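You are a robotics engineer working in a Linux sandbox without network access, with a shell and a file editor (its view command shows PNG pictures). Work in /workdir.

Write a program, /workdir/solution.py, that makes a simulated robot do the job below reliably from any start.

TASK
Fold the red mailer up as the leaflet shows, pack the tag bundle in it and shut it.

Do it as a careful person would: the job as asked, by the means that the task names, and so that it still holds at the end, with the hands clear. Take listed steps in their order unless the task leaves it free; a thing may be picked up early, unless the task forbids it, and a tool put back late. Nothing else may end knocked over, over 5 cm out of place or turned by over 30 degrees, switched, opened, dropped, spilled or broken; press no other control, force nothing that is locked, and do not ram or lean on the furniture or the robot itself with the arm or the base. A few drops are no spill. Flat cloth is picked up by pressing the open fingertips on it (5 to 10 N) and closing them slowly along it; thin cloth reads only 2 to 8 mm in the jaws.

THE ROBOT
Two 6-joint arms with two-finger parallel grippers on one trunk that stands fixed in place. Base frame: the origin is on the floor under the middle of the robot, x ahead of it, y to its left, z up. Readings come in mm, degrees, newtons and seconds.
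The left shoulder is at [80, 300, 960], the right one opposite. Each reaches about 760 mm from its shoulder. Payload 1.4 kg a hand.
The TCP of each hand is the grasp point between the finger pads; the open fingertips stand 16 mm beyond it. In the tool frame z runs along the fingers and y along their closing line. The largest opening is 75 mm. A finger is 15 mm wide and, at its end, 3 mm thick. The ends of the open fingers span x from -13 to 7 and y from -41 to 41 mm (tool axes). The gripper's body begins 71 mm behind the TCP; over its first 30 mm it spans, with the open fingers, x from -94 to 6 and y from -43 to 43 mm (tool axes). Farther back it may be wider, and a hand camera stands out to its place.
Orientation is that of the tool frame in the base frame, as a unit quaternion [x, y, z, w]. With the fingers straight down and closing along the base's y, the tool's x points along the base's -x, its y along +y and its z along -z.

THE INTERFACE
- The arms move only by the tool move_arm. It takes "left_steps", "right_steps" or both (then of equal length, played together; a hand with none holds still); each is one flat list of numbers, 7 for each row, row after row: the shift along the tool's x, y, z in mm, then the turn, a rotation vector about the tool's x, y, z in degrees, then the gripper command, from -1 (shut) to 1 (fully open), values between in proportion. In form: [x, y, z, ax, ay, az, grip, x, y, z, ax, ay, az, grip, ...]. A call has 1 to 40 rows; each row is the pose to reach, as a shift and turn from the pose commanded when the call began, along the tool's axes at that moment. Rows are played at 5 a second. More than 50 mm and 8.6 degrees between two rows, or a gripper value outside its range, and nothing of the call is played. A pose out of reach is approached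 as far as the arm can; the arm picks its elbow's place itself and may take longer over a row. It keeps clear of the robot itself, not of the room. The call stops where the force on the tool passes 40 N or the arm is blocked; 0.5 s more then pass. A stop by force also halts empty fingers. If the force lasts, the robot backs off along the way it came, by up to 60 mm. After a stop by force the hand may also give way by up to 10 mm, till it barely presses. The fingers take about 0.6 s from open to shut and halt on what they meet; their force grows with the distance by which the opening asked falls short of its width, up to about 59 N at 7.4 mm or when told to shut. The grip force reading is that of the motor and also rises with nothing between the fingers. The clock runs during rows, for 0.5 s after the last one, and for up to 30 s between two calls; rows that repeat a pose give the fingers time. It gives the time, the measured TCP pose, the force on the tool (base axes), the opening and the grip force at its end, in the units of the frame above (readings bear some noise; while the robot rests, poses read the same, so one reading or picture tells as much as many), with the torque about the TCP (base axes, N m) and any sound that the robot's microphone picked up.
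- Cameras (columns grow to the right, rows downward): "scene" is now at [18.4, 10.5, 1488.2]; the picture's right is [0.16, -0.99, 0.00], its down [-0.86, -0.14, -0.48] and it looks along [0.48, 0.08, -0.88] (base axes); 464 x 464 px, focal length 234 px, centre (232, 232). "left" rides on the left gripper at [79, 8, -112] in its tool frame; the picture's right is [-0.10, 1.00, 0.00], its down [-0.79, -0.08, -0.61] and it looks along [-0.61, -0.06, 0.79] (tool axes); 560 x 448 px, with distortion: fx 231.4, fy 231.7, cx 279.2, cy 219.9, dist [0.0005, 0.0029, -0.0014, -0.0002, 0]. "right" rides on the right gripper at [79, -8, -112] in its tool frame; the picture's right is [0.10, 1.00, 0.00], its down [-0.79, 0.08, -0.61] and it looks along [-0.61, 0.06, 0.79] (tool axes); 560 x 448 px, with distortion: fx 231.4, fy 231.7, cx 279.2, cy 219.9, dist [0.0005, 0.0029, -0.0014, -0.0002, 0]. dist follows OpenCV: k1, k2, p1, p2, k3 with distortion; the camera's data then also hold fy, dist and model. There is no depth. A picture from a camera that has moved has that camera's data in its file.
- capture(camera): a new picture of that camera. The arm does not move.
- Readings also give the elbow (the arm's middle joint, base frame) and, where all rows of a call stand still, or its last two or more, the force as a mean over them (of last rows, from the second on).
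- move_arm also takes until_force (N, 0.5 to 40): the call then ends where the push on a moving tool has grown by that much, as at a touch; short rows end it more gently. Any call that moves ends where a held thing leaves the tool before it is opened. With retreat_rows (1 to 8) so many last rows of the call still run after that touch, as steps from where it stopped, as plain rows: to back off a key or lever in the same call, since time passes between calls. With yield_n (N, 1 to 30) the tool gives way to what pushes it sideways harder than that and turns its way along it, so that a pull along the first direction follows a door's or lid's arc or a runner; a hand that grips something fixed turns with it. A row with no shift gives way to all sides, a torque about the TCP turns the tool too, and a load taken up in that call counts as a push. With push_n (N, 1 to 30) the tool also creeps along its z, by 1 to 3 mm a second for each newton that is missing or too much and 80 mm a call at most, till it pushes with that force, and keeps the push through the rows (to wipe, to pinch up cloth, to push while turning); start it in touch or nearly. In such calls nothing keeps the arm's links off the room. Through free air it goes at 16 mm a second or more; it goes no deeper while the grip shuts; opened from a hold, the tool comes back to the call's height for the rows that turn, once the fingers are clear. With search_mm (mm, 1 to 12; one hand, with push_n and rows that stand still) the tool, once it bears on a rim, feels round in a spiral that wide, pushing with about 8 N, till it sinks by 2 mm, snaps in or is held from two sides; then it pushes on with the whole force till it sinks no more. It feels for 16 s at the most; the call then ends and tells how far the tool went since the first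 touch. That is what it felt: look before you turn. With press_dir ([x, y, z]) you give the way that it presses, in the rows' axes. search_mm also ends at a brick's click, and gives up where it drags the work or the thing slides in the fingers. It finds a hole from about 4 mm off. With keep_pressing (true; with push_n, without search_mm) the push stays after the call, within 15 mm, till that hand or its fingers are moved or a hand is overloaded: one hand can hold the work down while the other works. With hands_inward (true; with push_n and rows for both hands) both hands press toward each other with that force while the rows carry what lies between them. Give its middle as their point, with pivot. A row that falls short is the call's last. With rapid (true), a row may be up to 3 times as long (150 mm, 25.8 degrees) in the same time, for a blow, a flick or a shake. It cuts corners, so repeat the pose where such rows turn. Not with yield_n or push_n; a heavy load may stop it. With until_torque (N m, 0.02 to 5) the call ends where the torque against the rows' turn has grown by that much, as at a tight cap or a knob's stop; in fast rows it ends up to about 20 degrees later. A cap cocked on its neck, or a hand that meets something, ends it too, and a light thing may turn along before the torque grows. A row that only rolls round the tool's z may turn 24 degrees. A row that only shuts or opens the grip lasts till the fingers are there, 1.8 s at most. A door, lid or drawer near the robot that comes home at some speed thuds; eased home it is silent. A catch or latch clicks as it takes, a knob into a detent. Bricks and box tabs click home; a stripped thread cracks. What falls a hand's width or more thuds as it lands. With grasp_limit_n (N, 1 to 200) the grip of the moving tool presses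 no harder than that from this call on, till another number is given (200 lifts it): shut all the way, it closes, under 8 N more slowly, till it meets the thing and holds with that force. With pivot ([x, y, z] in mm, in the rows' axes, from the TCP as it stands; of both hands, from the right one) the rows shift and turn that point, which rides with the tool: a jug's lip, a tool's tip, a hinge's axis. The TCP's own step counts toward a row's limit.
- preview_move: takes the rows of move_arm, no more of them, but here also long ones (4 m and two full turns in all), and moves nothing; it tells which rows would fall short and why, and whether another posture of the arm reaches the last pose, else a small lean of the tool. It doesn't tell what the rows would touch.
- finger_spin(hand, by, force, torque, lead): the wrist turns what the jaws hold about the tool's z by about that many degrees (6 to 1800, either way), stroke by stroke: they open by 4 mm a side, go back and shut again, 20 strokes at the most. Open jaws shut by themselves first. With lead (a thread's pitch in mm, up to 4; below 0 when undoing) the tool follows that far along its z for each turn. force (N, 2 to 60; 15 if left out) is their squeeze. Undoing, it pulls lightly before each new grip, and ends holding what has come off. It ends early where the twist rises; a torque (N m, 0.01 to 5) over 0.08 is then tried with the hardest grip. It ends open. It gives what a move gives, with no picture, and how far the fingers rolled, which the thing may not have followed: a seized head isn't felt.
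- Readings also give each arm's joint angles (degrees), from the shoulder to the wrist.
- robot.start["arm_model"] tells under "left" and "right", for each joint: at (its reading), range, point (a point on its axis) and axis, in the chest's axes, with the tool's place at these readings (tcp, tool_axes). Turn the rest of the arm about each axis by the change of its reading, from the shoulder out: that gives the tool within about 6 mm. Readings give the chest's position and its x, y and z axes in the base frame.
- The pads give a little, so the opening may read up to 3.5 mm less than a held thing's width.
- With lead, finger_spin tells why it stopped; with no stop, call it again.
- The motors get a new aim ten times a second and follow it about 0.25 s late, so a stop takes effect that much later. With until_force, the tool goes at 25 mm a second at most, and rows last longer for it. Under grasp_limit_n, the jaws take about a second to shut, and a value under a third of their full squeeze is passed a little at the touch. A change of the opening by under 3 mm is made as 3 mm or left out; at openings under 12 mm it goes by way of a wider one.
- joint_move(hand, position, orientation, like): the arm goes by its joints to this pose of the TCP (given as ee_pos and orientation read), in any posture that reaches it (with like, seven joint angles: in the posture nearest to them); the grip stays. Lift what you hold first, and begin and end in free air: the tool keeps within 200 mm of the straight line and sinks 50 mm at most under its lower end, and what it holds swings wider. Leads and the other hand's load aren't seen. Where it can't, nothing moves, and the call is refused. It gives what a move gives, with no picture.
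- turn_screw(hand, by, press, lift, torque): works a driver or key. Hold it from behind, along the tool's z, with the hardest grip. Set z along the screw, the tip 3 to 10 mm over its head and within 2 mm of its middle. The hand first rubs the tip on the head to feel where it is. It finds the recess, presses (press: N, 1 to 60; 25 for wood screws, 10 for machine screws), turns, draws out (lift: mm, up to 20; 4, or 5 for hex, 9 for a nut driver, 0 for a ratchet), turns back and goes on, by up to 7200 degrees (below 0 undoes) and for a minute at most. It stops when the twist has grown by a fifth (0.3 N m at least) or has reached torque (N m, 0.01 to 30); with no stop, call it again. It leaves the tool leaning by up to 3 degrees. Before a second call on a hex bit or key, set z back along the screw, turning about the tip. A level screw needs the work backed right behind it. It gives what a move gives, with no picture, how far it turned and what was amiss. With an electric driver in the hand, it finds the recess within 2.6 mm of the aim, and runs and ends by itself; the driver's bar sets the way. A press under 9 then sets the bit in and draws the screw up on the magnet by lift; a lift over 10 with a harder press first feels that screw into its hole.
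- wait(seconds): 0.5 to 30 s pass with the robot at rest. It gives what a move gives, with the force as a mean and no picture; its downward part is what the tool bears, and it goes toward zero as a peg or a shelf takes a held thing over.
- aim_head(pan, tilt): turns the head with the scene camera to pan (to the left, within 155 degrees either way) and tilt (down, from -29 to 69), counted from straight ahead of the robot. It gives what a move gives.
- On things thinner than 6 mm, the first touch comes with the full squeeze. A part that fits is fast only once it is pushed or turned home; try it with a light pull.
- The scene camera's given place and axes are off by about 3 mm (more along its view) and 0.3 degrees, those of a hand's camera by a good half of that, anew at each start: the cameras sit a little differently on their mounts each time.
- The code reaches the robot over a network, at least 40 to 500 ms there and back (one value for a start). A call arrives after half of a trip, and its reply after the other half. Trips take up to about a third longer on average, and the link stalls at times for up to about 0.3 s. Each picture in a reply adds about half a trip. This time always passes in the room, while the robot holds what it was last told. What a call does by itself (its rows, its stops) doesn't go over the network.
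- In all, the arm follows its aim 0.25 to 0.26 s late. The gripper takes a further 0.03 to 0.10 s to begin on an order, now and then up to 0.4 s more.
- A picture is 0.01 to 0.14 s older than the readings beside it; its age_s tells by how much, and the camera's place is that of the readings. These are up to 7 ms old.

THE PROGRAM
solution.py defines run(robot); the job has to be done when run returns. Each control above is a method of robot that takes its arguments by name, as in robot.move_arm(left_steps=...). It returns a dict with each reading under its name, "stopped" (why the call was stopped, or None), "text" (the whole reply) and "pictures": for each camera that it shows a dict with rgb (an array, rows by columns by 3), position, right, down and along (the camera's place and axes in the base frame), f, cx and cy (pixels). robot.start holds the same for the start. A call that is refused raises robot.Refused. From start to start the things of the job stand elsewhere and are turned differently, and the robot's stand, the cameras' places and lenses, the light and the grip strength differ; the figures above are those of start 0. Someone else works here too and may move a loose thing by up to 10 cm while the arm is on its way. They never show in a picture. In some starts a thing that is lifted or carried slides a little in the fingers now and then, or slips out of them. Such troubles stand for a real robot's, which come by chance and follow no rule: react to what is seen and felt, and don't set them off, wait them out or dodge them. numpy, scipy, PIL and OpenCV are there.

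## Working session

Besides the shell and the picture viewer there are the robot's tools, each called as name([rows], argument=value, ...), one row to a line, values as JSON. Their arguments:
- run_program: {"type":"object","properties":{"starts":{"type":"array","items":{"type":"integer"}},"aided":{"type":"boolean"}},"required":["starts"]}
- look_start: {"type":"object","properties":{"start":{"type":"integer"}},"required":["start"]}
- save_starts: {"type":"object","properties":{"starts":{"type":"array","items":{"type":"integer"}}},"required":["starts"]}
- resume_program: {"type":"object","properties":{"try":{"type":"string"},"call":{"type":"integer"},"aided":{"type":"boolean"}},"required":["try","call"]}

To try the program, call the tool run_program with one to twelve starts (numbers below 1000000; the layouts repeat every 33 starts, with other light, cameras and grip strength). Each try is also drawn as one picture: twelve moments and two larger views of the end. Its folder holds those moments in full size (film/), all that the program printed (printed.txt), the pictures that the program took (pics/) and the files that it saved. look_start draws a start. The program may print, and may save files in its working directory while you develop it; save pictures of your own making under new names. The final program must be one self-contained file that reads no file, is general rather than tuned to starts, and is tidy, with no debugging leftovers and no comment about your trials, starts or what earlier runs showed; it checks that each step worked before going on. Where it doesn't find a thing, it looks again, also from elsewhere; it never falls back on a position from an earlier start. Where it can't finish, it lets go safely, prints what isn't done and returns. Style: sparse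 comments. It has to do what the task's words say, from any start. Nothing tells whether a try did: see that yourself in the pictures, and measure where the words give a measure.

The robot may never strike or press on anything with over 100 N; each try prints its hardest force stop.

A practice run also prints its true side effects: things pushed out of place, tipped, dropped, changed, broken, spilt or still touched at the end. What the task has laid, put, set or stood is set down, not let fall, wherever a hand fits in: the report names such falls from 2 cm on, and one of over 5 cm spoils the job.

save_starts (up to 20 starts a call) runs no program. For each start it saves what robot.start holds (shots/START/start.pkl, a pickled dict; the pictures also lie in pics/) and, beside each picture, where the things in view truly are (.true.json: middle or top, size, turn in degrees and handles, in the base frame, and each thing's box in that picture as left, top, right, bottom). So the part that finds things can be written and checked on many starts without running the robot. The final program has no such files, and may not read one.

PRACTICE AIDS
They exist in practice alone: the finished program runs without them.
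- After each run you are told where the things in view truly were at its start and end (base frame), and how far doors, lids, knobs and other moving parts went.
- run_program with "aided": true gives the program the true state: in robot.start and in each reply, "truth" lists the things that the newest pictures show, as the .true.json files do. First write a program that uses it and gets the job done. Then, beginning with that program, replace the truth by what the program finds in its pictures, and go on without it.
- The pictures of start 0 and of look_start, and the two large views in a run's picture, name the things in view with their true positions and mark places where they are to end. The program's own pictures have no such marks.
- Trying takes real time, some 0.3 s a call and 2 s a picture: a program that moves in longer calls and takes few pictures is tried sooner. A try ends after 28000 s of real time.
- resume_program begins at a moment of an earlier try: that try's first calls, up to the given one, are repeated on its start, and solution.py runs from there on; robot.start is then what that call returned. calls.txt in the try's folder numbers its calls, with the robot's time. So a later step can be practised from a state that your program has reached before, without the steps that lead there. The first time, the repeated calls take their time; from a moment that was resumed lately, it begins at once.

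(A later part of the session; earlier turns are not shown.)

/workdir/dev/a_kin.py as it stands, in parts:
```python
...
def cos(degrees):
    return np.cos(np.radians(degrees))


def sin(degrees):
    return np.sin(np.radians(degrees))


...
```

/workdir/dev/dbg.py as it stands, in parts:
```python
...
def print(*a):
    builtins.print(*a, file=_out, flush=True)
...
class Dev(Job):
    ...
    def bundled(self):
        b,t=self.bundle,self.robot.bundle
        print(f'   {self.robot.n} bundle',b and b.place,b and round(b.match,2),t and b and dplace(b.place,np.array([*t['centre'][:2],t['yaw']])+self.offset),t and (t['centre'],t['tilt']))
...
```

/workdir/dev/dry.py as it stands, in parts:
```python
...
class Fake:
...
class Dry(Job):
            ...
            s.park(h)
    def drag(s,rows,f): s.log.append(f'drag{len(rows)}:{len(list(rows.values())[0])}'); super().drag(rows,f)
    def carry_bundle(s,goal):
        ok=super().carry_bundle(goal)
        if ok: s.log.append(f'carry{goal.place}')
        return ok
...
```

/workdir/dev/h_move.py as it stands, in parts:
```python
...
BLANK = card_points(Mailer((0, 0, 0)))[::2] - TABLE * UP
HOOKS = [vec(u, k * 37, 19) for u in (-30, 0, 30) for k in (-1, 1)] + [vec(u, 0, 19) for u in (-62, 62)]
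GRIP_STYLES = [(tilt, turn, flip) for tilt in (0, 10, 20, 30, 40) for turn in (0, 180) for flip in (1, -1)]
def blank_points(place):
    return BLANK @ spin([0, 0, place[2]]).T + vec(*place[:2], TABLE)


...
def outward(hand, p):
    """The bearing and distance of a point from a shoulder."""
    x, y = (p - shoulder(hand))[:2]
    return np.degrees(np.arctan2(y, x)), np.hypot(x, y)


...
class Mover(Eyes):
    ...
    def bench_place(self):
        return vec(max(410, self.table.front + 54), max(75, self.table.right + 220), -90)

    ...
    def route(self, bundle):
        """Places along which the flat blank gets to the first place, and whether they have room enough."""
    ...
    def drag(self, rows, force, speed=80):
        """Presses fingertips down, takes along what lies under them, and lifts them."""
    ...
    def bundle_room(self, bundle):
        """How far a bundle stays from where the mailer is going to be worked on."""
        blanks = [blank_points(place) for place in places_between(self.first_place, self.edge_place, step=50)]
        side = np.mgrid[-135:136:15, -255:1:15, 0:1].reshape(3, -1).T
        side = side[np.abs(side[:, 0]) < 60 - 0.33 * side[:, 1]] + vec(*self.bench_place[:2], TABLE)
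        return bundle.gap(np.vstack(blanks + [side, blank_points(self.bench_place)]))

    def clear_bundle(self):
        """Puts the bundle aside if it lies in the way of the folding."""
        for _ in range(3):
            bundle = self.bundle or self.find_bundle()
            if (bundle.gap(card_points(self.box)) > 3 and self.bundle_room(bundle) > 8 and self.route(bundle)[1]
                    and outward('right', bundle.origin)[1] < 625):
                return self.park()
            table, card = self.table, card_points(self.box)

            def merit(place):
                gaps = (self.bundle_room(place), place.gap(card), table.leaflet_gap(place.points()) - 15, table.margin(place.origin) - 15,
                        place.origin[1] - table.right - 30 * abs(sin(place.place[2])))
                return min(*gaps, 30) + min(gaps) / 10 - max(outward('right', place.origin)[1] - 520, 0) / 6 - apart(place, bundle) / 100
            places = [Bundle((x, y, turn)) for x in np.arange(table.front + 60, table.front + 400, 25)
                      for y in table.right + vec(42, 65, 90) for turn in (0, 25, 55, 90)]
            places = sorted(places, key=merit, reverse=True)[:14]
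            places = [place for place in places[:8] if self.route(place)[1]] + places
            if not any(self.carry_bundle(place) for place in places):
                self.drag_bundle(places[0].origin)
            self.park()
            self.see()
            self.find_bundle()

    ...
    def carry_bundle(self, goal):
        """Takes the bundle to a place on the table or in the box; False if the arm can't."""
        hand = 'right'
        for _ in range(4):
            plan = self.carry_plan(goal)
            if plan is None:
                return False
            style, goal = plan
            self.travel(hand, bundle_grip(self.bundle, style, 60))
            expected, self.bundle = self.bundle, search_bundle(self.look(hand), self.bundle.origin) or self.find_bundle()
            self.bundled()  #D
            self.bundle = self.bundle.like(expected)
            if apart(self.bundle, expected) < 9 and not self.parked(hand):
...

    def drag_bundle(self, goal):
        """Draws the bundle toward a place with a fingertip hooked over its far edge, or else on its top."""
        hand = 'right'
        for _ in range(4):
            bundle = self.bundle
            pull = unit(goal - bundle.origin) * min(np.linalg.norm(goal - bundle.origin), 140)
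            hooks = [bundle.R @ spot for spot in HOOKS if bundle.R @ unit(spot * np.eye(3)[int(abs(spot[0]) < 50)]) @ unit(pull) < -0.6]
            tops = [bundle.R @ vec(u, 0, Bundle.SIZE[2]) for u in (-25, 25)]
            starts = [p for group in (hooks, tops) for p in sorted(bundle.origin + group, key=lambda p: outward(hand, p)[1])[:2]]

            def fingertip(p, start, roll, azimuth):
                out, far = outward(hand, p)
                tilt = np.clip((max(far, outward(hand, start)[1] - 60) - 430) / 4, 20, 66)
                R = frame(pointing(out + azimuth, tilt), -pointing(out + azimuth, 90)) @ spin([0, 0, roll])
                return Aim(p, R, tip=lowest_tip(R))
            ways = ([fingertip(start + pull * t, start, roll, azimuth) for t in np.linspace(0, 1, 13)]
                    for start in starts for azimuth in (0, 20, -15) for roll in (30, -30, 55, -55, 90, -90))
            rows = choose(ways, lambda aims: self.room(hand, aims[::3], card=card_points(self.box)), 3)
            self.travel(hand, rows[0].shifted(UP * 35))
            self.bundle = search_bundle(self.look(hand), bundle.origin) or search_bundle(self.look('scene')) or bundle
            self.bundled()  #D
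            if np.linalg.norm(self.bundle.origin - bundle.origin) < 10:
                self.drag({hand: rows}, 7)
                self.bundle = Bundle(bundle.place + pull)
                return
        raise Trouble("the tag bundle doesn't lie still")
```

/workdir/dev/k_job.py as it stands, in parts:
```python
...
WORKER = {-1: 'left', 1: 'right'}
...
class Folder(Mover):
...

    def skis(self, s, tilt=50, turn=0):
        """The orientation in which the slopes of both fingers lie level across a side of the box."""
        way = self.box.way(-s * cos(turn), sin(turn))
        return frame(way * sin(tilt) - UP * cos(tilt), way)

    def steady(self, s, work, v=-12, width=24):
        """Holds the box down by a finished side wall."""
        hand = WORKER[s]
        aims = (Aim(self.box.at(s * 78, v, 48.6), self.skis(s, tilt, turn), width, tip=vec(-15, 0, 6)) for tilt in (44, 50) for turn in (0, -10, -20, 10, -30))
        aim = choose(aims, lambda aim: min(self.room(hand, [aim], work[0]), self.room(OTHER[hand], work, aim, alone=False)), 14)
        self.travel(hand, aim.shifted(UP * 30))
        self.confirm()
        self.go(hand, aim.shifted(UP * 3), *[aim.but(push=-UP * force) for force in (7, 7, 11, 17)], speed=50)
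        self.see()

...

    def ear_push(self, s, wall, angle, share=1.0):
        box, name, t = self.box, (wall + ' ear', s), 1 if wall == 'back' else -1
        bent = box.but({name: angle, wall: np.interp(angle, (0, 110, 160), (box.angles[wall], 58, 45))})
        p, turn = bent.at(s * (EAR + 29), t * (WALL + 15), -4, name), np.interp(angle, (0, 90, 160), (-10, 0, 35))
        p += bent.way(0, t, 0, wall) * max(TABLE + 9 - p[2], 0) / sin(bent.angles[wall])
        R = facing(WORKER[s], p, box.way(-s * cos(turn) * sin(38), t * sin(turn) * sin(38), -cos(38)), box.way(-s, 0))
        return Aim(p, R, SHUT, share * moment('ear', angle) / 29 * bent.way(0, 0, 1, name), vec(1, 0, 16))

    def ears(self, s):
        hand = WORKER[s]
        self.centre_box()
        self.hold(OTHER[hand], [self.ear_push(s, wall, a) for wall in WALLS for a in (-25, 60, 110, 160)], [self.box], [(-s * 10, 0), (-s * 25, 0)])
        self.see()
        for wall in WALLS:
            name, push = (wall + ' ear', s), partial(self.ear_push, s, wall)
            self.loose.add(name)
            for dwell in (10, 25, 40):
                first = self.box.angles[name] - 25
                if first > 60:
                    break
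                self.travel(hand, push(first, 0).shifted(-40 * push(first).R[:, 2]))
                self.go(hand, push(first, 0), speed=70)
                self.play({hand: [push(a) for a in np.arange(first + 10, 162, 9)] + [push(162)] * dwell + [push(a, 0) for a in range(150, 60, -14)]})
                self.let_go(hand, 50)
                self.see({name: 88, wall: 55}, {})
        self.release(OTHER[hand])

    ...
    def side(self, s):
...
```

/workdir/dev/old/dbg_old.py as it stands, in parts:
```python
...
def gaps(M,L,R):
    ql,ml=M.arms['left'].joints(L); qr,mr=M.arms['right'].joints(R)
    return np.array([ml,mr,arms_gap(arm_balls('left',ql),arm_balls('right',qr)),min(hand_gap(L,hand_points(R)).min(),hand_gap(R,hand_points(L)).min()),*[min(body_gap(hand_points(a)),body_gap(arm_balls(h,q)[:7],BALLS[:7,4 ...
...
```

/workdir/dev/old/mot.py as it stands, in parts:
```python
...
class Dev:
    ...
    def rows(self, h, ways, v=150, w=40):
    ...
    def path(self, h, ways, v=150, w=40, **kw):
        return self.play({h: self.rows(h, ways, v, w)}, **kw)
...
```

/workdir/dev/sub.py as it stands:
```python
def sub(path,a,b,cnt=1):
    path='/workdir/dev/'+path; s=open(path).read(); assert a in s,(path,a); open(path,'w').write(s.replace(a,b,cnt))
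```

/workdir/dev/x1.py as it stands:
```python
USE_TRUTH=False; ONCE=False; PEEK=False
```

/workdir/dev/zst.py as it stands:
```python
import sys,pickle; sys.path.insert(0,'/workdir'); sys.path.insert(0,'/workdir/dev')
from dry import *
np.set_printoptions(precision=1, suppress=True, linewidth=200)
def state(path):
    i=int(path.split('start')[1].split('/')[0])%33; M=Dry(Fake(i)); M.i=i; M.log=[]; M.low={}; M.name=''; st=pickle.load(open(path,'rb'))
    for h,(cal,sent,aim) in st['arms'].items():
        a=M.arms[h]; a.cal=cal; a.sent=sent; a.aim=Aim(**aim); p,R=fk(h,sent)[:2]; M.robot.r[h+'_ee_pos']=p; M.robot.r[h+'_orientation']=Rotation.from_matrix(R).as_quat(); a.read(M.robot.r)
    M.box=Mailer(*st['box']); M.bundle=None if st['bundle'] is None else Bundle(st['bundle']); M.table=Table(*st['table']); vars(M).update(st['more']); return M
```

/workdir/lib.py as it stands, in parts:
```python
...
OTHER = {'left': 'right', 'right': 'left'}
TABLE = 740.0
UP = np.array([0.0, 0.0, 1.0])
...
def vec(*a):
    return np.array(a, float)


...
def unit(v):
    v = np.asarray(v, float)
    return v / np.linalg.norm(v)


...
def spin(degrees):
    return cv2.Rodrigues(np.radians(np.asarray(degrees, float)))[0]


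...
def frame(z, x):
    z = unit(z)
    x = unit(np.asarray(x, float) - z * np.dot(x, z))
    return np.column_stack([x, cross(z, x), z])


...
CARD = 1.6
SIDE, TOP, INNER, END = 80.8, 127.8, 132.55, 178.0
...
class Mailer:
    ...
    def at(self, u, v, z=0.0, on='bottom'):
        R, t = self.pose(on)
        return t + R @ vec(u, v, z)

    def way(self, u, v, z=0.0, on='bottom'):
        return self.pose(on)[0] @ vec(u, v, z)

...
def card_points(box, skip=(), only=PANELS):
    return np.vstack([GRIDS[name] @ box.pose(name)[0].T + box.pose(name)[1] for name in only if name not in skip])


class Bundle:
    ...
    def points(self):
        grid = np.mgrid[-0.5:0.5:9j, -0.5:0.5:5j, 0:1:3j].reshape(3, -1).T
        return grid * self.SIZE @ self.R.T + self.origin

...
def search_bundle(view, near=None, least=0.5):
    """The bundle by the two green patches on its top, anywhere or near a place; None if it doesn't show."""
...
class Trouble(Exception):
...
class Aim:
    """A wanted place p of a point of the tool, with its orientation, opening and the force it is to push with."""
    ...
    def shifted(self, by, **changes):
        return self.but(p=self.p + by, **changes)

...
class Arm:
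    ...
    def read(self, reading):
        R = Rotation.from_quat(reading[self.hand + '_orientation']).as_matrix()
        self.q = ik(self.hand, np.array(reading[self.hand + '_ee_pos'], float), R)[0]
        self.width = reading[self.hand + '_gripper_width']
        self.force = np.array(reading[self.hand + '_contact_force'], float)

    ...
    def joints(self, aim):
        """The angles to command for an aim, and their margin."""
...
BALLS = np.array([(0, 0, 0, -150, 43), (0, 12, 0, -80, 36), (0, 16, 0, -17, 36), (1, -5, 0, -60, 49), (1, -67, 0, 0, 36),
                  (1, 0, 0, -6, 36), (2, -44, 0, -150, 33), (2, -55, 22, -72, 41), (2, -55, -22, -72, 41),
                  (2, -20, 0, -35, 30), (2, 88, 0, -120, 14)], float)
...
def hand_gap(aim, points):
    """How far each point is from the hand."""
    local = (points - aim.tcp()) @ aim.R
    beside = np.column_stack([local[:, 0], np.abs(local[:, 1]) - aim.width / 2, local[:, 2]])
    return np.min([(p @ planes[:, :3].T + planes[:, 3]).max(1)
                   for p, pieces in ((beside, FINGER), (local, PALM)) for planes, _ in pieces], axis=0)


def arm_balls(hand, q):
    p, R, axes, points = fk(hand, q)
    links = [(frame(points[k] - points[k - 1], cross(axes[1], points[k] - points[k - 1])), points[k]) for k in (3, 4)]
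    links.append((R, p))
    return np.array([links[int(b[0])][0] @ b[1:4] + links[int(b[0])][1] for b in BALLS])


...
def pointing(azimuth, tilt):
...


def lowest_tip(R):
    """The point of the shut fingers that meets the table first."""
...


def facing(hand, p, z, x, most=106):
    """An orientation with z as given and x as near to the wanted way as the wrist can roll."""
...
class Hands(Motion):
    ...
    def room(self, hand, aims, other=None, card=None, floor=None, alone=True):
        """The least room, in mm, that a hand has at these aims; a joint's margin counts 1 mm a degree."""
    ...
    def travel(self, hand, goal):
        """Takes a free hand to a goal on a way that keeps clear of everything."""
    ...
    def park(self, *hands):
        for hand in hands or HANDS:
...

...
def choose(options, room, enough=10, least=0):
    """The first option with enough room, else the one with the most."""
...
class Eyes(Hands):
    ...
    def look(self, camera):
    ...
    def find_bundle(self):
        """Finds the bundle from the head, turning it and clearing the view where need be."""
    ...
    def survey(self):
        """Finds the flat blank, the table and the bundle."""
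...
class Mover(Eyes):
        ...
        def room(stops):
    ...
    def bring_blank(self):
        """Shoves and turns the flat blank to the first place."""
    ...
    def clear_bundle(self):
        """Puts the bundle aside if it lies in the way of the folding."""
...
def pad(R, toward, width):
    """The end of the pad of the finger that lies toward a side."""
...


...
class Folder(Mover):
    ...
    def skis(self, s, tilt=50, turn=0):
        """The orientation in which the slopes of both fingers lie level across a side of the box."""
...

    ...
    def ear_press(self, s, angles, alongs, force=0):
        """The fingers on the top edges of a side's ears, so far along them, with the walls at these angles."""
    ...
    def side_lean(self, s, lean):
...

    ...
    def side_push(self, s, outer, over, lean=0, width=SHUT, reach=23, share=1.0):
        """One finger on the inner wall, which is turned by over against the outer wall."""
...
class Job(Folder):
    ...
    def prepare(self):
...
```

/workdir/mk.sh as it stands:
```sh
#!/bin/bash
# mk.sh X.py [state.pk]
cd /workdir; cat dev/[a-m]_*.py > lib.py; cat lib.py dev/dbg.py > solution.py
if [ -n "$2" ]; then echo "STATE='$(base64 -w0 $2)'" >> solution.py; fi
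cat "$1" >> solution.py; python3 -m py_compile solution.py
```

```bash
cd /workdir && sed -i 's/def drag(s,rows,f): \(.*\)super().drag(rows,f)/def drag(s,rows,*f): \1super().drag(rows,*f)/' dev/dry.py && cd dev && python3 - <<'EOF'
from zst import *
import glob
for f in ['100_start27','100_start29','100_start15','100_start16','100_start25','100_start26','100_start21','100_start30']:
    M=state(f'/workdir/runs/{f}/state5.pk'); s=1
    out=[]
    for tilt,turn in ((50,0),(56,0),(50,10),(50,-10)):
        M.skis=lambda s,t=tilt,tu=turn: Folder.skis(M,s,t,tu)
        held=M.ear_press(-1,(90,90),(27,27),18)
        R=M.side_lean(s,-20)
        def pinch(u, z, width=None):
            gap = (SIDE + CARD / 2 - u) * cos(20) + (48.6 - z) * sin(20)
            return Aim(M.box.at(s * u, -6, z), R, gap if width is None else width, tip=pad(R, M.box.way(-s, 0), gap) + (5, 0, 0))
        g=[]
        for a in (M.side_push(s,90,152,-20,42,32),pinch(62,19),pinch(75.2,22.5,0)):
            M.room('right',[a],held); g.append(M.gaps[1:4].round())
        l,r=(arm_balls(h,M.arms[h].joints(a)[0]) for h,a in (('left',held),('right',pinch(62,19))))
        gap=cdist(l,r)-BALLS[:,4:]-BALLS[:,4]; gap[7:,7:]=999
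        out.append(f'{tilt},{turn}: {g[1]} {tuple(map(int,np.unravel_index(gap.argmin(),gap.shape)))}')
    print(f,M.box.place,*out,g[0][0],g[2][0])
EOF
sed -n 1,128p a_kin.py | grep -n "CAL_\|def " | head -30
```

```text
100_start27 [412.   77.9 -90.2] 50,0: [ 7. 50. 39.] (10, 4) 56,0: [16. 64. 49.] (10, 4) 50,10: [ 8. 47. 36.] (10, 4) 50,-10: [ 7. 47. 40.] (10, 4) 10.0 12.0
100_start29 [410.3  73.5 -89.8] 50,0: [18. 50. 38.] (10, 4) 56,0: [32. 64. 48.] (10, 4) 50,10: [20. 47. 35.] (10, 4) 50,-10: [18. 47. 40.] (10, 4) 24.0 25.0
100_start15 [411.5  75.2 -89.9] 50,0: [ 9. 50. 39.] (10, 4) 56,0: [21. 64. 49.] (10, 4) 50,10: [10. 47. 36.] (10, 4) 50,-10: [ 9. 47. 40.] (10, 4) 13.0 15.0
100_start16 [409.9  75.5 -90.2] 50,0: [ 8. 50. 38.] (10, 4) 56,0: [20. 64. 48.] (10, 4) 50,10: [ 8. 47. 35.] (10, 4) 50,-10: [ 9. 47. 40.] (10, 4) 14.0 16.0
100_start25 [407.8  75.1 -90.1] 50,0: [12. 49. 38.] (10, 4) 56,0: [25. 63. 48.] (10, 4) 50,10: [14. 46. 35.] (10, 4) 50,-10: [13. 46. 39.] (10, 4) 18.0 20.0
100_start26 [414.8  75.6 -89.3] 50,0: [ 9. 50. 39.] (10, 4) 56,0: [21. 64. 49.] (10, 4) 50,10: [ 9. 47. 36.] (10, 4) 50,-10: [10. 47. 40.] (10, 4) 15.0 17.0
100_start21 [413.9  76.5 -89.4] 50,0: [10. 50. 38.] (10, 4) 56,0: [24. 64. 49.] (10, 4) 50,10: [10. 47. 36.] (10, 4) 50,-10: [12. 47. 40.] (10, 4) 17.0 19.0
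100_start30 [469.7  74.8 -89.5] 50,0: [28. 50. 39.] (10, 4) 56,0: [41. 64. 49.] (10, 4) 50,10: [29. 47. 36.] (10, 4) 50,-10: [29. 47. 40.] (10, 4) 33.0 36.0
28:CAL_MEAN = np.array([0, 0.25, 0.1, 0, 0, 0, 0, 0, -1.5, 0.1, -0.85, 0, 0, 0, 0, 0, 0])
29:CAL_SD = np.array([0.5, 0.5, 0.5, 2.5, 2.5, 2.5, 12, 8, 3, 0.3, 0.4, 1.5, 1.5, 2, 0.2, 0.2, 0.2])
32:def vec(*a):
36:def cos(degrees):
40:def sin(degrees):
44:def unit(v):
49:def cross(a, b):
53:def spin(degrees):
57:def rotvec(R):
61:def frame(z, x):
67:def wrap(degrees):
71:def shoulder(hand):
75:def ik(hand, p, R):
94:def fk(hand, q):
109:def levers(axes, points, at):
114:def sag(hand, q):
124:def true_pose(hand, cal, q):
```

```bash
cd /workdir && python3 - <<'EOF'
import sys; sys.path.insert(0,'dev')
from sub import sub
sub('k_job.py','def skis(self, s, tilt=50, turn=0):','def skis(self, s, tilt=54, turn=0):')
sub('k_job.py','for tilt in (44, 50) for turn in (0, -10, -20, 10, -30))','for tilt in (44, 50, 55) for turn in (0, -10, -20, 10, -30))')
sub('k_job.py','self.room(OTHER[hand], work, aim, alone=False)), 14)','self.room(OTHER[hand], work, aim, alone=False) - 4), 14)')
sub('h_move.py','''            places = [place for place in places[:8] if self.route(place)[1]] + places
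''','''            places = [place for place in places[:8] if self.route(place)[1]] + places
            if np.linalg.norm(places[0].origin - bundle.origin) < 15 and merit(places[0]) < merit(bundle) + 4:
                return self.park()
''')
sub('h_move.py','''            pull = unit(goal - bundle.origin) * min(np.linalg.norm(goal - bundle.origin), 140)
''','''            pull = (goal - bundle.origin) * 140 / max(np.linalg.norm(goal - bundle.origin), 140)
''')
sub('h_move.py','''            hooks = [bundle.R @ spot for spot in HOOKS if bundle.R @ unit(spot * np.eye(3)[int(abs(spot[0]) < 50)]) @ unit(pull) < -0.6]
''','''            hooks = [bundle.R @ spot for spot, face in HOOKS if bundle.R @ face @ pull <= -0.6 * np.linalg.norm(pull)]
''')
sub('h_move.py','''HOOKS = [vec(u, k * 37, 19) for u in (-30, 0, 30) for k in (-1, 1)] + [vec(u, 0, 19) for u in (-62, 62)]''',
'''HOOKS = [(vec(u, k * 37, 19), vec(0, k, 0)) for u in (-30, 0, 30) for k in (-1, 1)] + [(vec(k * 62, 0, 19), vec(k, 0, 0)) for k in (-1, 1)]''')
s=open('dev/dry.py').read()
s=s.replace("    def carry_bundle(s,goal):","    def prepare(s): super().prepare(); s.log.append(f'R{s.bundle_room(s.bundle):.0f}@{outward(\"right\",s.bundle.origin)[1]:.0f}')\n    def carry_bundle(s,goal):")
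s=s.replace("s.log.append(f'drag{len(rows)}:{len(list(rows.values())[0])}')","s.log.append('.' if len(rows)==2 else f'z{list(rows.values())[0][0].p[2]-TABLE:.0f}')")
open('dev/dry.py','w').write(s)
EOF
cat > dry.sh <<'EOF'
export OMP_NUM_THREADS=1; cd /workdir
python3 dev/dry.py ${1:-99} $(seq 0 2 32) > v/d1.txt 2>&1 & python3 dev/dry.py ${1:-99} $(seq 1 2 32) > v/d2.txt 2>&1; wait
cat v/d1.txt v/d2.txt | grep -v alongs | sed 's/The mailer is packed and shut./OK/; s/v3 v3 //; s/v5 v5 //; s/calls=.*//; s/Trouble: [^F]*//; s/carry\[[^]]*\]/c/g; s/\. /./g; s/xe=//; s/  */ /g' | cut -c1-130 | tr '\n' ';' | cut -c1-3000
EOF
./mk.sh dev/x1.py; time bash dry.sh 0
```

```text
0 222 c ...R-12@521 OK ;2 318 z19 c ..R28@596 OK ;4 220 c ..R31@525 OK ;6 270 c ...R12@565 OK ;8 319 c ...R30@524 OK ;10 318 c ...R54@520 OK ;12 270 c ...R33@588 OK ;14 319 c ..R20@557 OK ;16 269 c .R15@570 OK ;18 369 ...R37@621 OK ;20 417 c ...R27@640 OK ;22 372 z19 ...R21@613 OK ;24 221 c ..R20@427 OK ;26 322 ...R11@570 OK ;28 320 ....R38@597 OK ;30 419 z19 ...R44@636 OK ;32 269 c .R32@582 OK ;1 371 c ..R34@604 OK ;3 269 c ...R31@587 OK ;5 370 z19 .z2 ..R9@610 OK ;7 317 ....R55@557 OK ;9 268 c ...R30@523 OK ;11 271 c ...R31@526 OK ;13 320 c ..R32@588 OK ;15 319 c ..R31@587 OK ;17 319 c .....R29@597 OK ;19 320 z19 c ...R29@598 OK ;21 319 ....R25@578 OK ;23 370 z19 ....R30@602 OK ;25 267 ...R32@613 OK ;27 219 c ..R20@558 OK ;29 272 c .....R9@549 OK ;31 269 c ...R43@602 OK ;
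real	0m59.356s
user	1m55.655s
sys	0m0.080s
```

```bash
cd /workdir/dev && cat > zc.py <<'EOF'
from zst import *
import lib
for i in map(int,sys.argv[1:]):
    M=Dry(Fake(i)); M.i=i; M.log=[]; M.low={}; M.name=''; lib.search_bundle=lambda *a,**k:M.bundle
    M.survey(); print(i,'table',vars(M.table),'blank',M.box.place,'bundle',M.bundle.place,'first',M.first_place,'bench',M.bench_place)
    cb=M.carry_bundle
    def carry(goal):
        ok=cb(goal); print('   carry',goal.place,ok,round(M.bundle_room(goal)),round(goal.gap(card_points(M.box))),M.route(goal)[1]); return ok
    M.carry_bundle=carry
    M.clear_bundle(); print('  route',[x.round() for x in M.route(M.bundle)[0]],M.route(M.bundle)[1]); M.bring_blank(); M.clear_bundle(); print(M.log)
EOF
python3 zc.py 0 5 29 17 28 2>&1 | sed 's/np.float64//g; s/np.int64//g; s/array//g' | cut -c1-230
```

```text
0 table {'front': (221.75904977396448), 'right': -170, 'left': 510, 'leaflet': ([ 577.8, -138.6])} blank [353. 194. -73.] bundle [ 480.  -62. -123.] first [380. 110.   0.] bench [410.  75. -90.]
   carry [531.8 -80.   90. ] True -12 87 True
  route [([353., 194., -73.]), ([380., 110.,   0.])] True
['carry[531.8 -80.   90. ]', '.', '.', '.']
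5 table {'front': (370.4588541326142), 'right': -120, 'left': 560, 'leaflet': ([790.5,   7. ])} blank [536. 289.  25.] bundle [541.  38. 135.] first [422.5 110.    0. ] bench [424.5 100.  -90. ]
   carry [630.5 -78.   25. ] False 33 252 True
   carry [630.5 -78.    0. ] False 31 234 True
   carry [655.5 -55.   25. ] False 36 242 True
   carry [655.5 -55.   55. ] False 31 220 True
   carry [630.5 -55.   25. ] False 26 231 True
   carry [655.5 -78.   25. ] False 55 263 True
   carry [655.5 -78.    0. ] False 40 243 True
   carry [680.5 -55.   55. ] False 44 230 True
   carry [630.5 -78.   25. ] False 33 252 True
   carry [630.5 -78.    0. ] False 31 234 True
   carry [655.5 -55.   25. ] False 36 242 True
   carry [655.5 -55.   55. ] False 31 220 True
   carry [630.5 -55.   25. ] False 26 231 True
   carry [655.5 -78.   25. ] False 55 263 True
   carry [655.5 -78.    0. ] False 40 243 True
   carry [680.5 -55.   55. ] False 44 230 True
   carry [680.5 -55.   90. ] False 37 221 True
   carry [680.5 -55.   25. ] False 47 253 True
   carry [680.5 -55.    0. ] False 29 233 True
   carry [680.5 -78.   25. ] False 68 273 True
   carry [680.5 -78.    0. ] False 48 254 True
   carry [705.5 -55.   90. ] False 42 232 True
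  route [([536., 289.,  25.]), ([422., 110.,   0.])] True
['z19', '.', 'z2', '.', '.']
29 table {'front': (271.55680635125475), 'right': -170, 'left': 510, 'leaflet': ([ 631.6, -139.6])} blank [463. 235. 177.] bundle [509. -85. 156.] first [380. 110.   0.] bench [410.  75. -90.]
   carry [ 581.6 -128.    90. ] True 9 98 True
  route [([463., 235., 177.]), ([380., 110., 268.]), ([380., 110., 360.])] True
['carry[ 581.6 -128.    90. ]', '.', '.', '.', '.', '.']
17 table {'front': (319.2637432856836), 'right': -120, 'left': 560, 'leaflet': ([707.3, -21.9])} blank [478. 256. 179.] bundle [576. -62. -14.] first [380. 110.   0.] bench [410. 100. -90.]
   carry [604.3 -55.   25. ] True 29 84 True
  route [([478., 256., 179.]), ([380., 110., 360.])] True
['carry[604.3 -55.   25. ]', '.', '.', '.', '.', '.']
28 table {'front': (320.39342514661047), 'right': -320, 'left': 360, 'leaflet': ([694.4, -54.2])} blank [ 471.  118. -132.] bundle [ 630. -123. -115.] first [380. 110.   0.] bench [410.  75. -90.]
  route [([ 471.,  118., -132.]), ([380., 110., -66.]), ([380., 110.,   0.])] True
['.', '.', '.', '.']
```

```bash
cd /workdir && python3 - <<'EOF'
import sys,re; sys.path.insert(0,'dev')
from sub import sub
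s=open('dev/h_move.py').read()
i=s.index('    def drag_bundle(self, goal):')
s=s[:i]+'''    def drag_plan(self, spots, pull):
        """Rows for a fingertip that starts at one of these spots of the bundle and goes along a pull, or None."""
        hand, card = 'right', card_points(self.box)

        def fingertip(start, share, roll, azimuth):
            out, far = outward(hand, start + pull * share)
            tilt = np.clip((max(far, outward(hand, start)[1] - 60) - 430) / 4, 20, 66)
            R = frame(pointing(out + azimuth, tilt), -pointing(out + azimuth, 90)) @ spin([0, 0, roll])
            return Aim(start + pull * share, R, tip=lowest_tip(R))

        def room(aims):
            return self.room(hand, aims[::3], card=card)
        starts = sorted((self.bundle.origin + self.bundle.R @ spot for spot in spots), key=lambda p: outward(hand, p)[1])
        rows = choose(([fingertip(start, share, roll, azimuth) for share in np.linspace(0, 1, 13)] for start in starts[:2]
                       for azimuth in (0, 20, -15) for roll in (30, -30, 55, -55, 90, -90, 0)), room, 4, -np.inf)
        return rows if rows and room(rows) > 0 else None

    def drag_bundle(self, goal):
        """Draws the bundle toward a place with a fingertip: hooked over its far edge, on its top, or against its side."""
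        hand, failed = 'right', 0
        for _ in range(6):
            bundle = self.bundle
            pull = (goal - bundle.origin) * 140 / max(np.linalg.norm(goal - bundle.origin), 140)
            behind = [face for face in FACES if bundle.R @ face @ pull <= -0.6 * np.linalg.norm(pull)]
            far = [face for face in behind if bundle.R @ face @ pointing(outward(hand, bundle.origin)[0], 90) > 0.3]
            kinds = ([face * (62, 37, 0) + (u * face[1], 0, 19) for face in far for u in (-30, 0, 30)],
                     [vec(u, 0, 22) for u in (-25, 25)], [face * (64, 39, 0) + UP * 14 for face in behind])
            plans = [rows for spots in kinds if (rows := self.drag_plan(spots, pull))]
            if not plans:
                raise Trouble("the right arm doesn't reach the tag bundle")
            rows = plans[failed % len(plans)]
            self.travel(hand, rows[0].shifted(UP * 35))
            self.bundle = search_bundle(self.look(hand), bundle.origin) or search_bundle(self.look('scene')) or bundle
            self.bundled()  #D
            if np.linalg.norm(self.bundle.origin - bundle.origin) < 10:
                self.drag({hand: [aim.shifted(np.clip(self.bundle.origin - bundle.origin, -4, 4)) for aim in rows]}, 7)
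                self.bundle = Bundle(bundle.place + pull)
                self.park(hand)
                if (self.find_bundle().origin - bundle.origin) @ pull >= 0.2 * pull @ pull:
                    return
                failed += 1
        raise Trouble("the tag bundle doesn't move")
'''
s=re.sub(r'HOOKS = .*\n','FACES = [vec(u, v, 0) for u, v in ((1, 0), (0, 1), (-1, 0), (0, -1))]\n',s)
s=s.replace("side = side[np.abs(side[:, 0]) < 60 - 0.33 * side[:, 1]]","side = side[(side[:, 0] < 60 - 0.33 * side[:, 1]) & (side[:, 0] > 0.12 * side[:, 1] - 82)]")
s=s.replace("""        for _ in range(3):
            bundle = self.bundle or self.find_bundle()""","""        for _ in range(4):
            bundle = self.bundle or self.find_bundle()""")
s=s.replace("self.drag({hand: [aim.shifted(np.clip(self.bundle.origin - bundle.origin, -4, 4)) for aim in rows]}, 7)","self.drag({hand: rows}, 7)")
open('dev/h_move.py','w').write(s)
sub('k_job.py','''    def ear_push(self, s, wall, angle, share=1.0):''','''    def ear_push(self, s, wall, angle, share=1.0, tilt=38):''')
sub('k_job.py','''        R = facing(WORKER[s], p, box.way(-s * cos(turn) * sin(38), t * sin(turn) * sin(38), -cos(38)), box.way(-s, 0))
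''','''        tilt = np.interp(angle, (10, 50), (tilt, 38))
        R = facing(WORKER[s], p, box.way(-s * cos(turn) * sin(tilt), t * sin(turn) * sin(38), -cos(tilt)), box.way(-s, 0))
''')
sub('k_job.py','''            name, push = (wall + ' ear', s), partial(self.ear_push, s, wall)
''','''            things = self.bundle.points()
            pushes = (partial(self.ear_push, s, wall, tilt=tilt) for tilt in (38, 33, 29))
            name, push = (wall + ' ear', s), choose(pushes, lambda push: hand_gap(push(-27), things).min(), 7, -np.inf)
''')
EOF
python3 --version; ./mk.sh dev/x1.py; time bash dry.sh
```

```text
Python 3.13.15
 front wal front_wall l bodyH 1; front wal front_wall l bodyH 1; shutting bend_tuck l margin 3; packing t pack r margin 4; front wal front_wall l bodyH 1; shutting bend_tuck l margin 2; front wal front_wall l bodyH 2;
real	2m45.762s
user	5m21.682s
sys	0m0.278s
```

```bash
cd /workdir && sed -i 's/| grep -v alongs | /| sed "s\/ *alongs [^]]*] [^]]*] [0-9.]*\/\/g; s\/ *alongs [^O]*\/ \/" | /' dry.sh && cat v/d1.txt v/d2.txt | sed 's/ *alongs [^O]*The/ The/; s/The mailer is packed and shut./OK/; s/v3 v3 //; s/v5 v5 //; s/calls=.*//; s/carry\[[^]]*\]/c/g; s/\. /./g; s/xe=//; s/  */ /g' | cut -c1-100 | tr '\n' ';' | cut -c1-2500
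```

```text
0 222 c ...R-7@281 OK ; front wal front_wall l bodyH 1;2 318 z19 c ..R28@596 OK ;4 220 c ..R31@525 OK ; front wal front_wall l bodyH 1;6 270 c ...R12@565 OK ;8 319 c ...R30@524 OK ;10 318 c ...R54@520 OK ;12 270 c ...R33@588 OK ;14 319 c ..R20@557 OK ;16 269 c .R15@570 OK ;18 369 ...R37@621 OK ;20 417 c ...R27@640 OK ; shutting bend_tuck l margin 3;22 372 z22 ...R21@613 OK ; packing t pack r margin 4;24 221 c ..R20@427 OK ; front wal front_wall l bodyH 1;26 322 ...R11@570 OK ;28 320 ....R38@597 OK ;30 419 z22 ...R44@636 OK ; shutting bend_tuck l margin 2;32 269 c .R32@582 OK ;1 371 c ..R34@604 OK ;3 269 c ...R31@587 OK ;5 370 z22 .z2 ..R9@610 OK ;7 317 ....R55@557 OK ;9 268 c ...R30@523 OK ;11 271 c ...R31@526 OK ;13 320 c ..R32@588 OK ;15 319 c ..R31@587 OK ;17 319 c .....R29@597 OK ;19 320 z19 c ...R29@598 OK ;21 319 ....R25@578 OK ;23 370 z19 ....R30@602 OK ;25 267 ...R32@613 OK ;27 219 c ..R20@558 OK ; front wal front_wall l bodyH 2;29 272 c .....R9@549 OK ;31 269 c ...R43@602 OK ;
```

```bash
cd /workdir && python3 - <<'EOF'
import sys,re; sys.path.insert(0,'dev')
from sub import sub
s=open('dev/h_move.py').read()
i=s.index("        side = np.mgrid[-135:136:15"); j=s.index("    def clear_bundle")
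s=s[:i]+'''        x, y, _ = side = np.mgrid[-135:136:15, -255:1:15, 0:1].reshape(3, -1)
        side = side.T + vec(*self.bench_place[:2], TABLE)
        return min(bundle.gap(np.vstack(blanks + [side[np.abs(x) < 80], blank_points(self.bench_place)])),
                   bundle.gap(side[(x < 60 - 0.33 * y) & (x > 0.12 * y - 82)]) + 21)

'''+s[j:]
open('dev/h_move.py','w').write(s)
EOF
cat > dry.sh <<'EOF'
export OMP_NUM_THREADS=1; cd /workdir
python3 dev/dry.py ${1:-99} $(seq 0 2 32) > v/d1.txt 2>&1 & python3 dev/dry.py ${1:-99} $(seq 1 2 32) > v/d2.txt 2>&1; wait
cat v/d1.txt v/d2.txt | sed 's/ *alongs [^O]*The/ The/; s/The mailer is packed and shut./OK/; s/v3 v3 //; s/v5 v5 //; s/calls=.*//; s/carry\[[^]]*\]/c/g; s/\. /./g; s/xe=//; s/  */ /g' | cut -c1-130 | tr '\n' ';' | cut -c1-2500
EOF
./mk.sh dev/x1.py; cd dev;  python3 zc.py 0 29 6 2>&1 | sed 's/np.float64//g; s/np.int64//g; s/array//g' | cut -c1-200 | grep -v table
```

```text
   carry [ 281.8 -128.     0. ] False 0 117 True
   carry [ 531.8 -105.    90. ] True -5 107 True
   carry [ 281.8 -128.     0. ] True 0 117 True
  route [([353., 194., -73.]), ([380., 110.,   0.])] True
['carry[ 531.8 -105.    90. ]', 'carry[ 281.8 -128.     0. ]', '.', '.', '.']
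   carry [ 556.6 -105.    90. ] True 16 67 True
  route [([463., 235., 177.]), ([380., 110., 268.]), ([380., 110., 360.])] True
['carry[ 556.6 -105.    90. ]', '.', '.', '.', '.', '.']
   carry [ 555.2 -105.    90. ] True 16 185 True
  route [([513., 269.,  49.]), ([380., 110.,   0.])] True
['carry[ 555.2 -105.    90. ]', '.', '.', '.']
```

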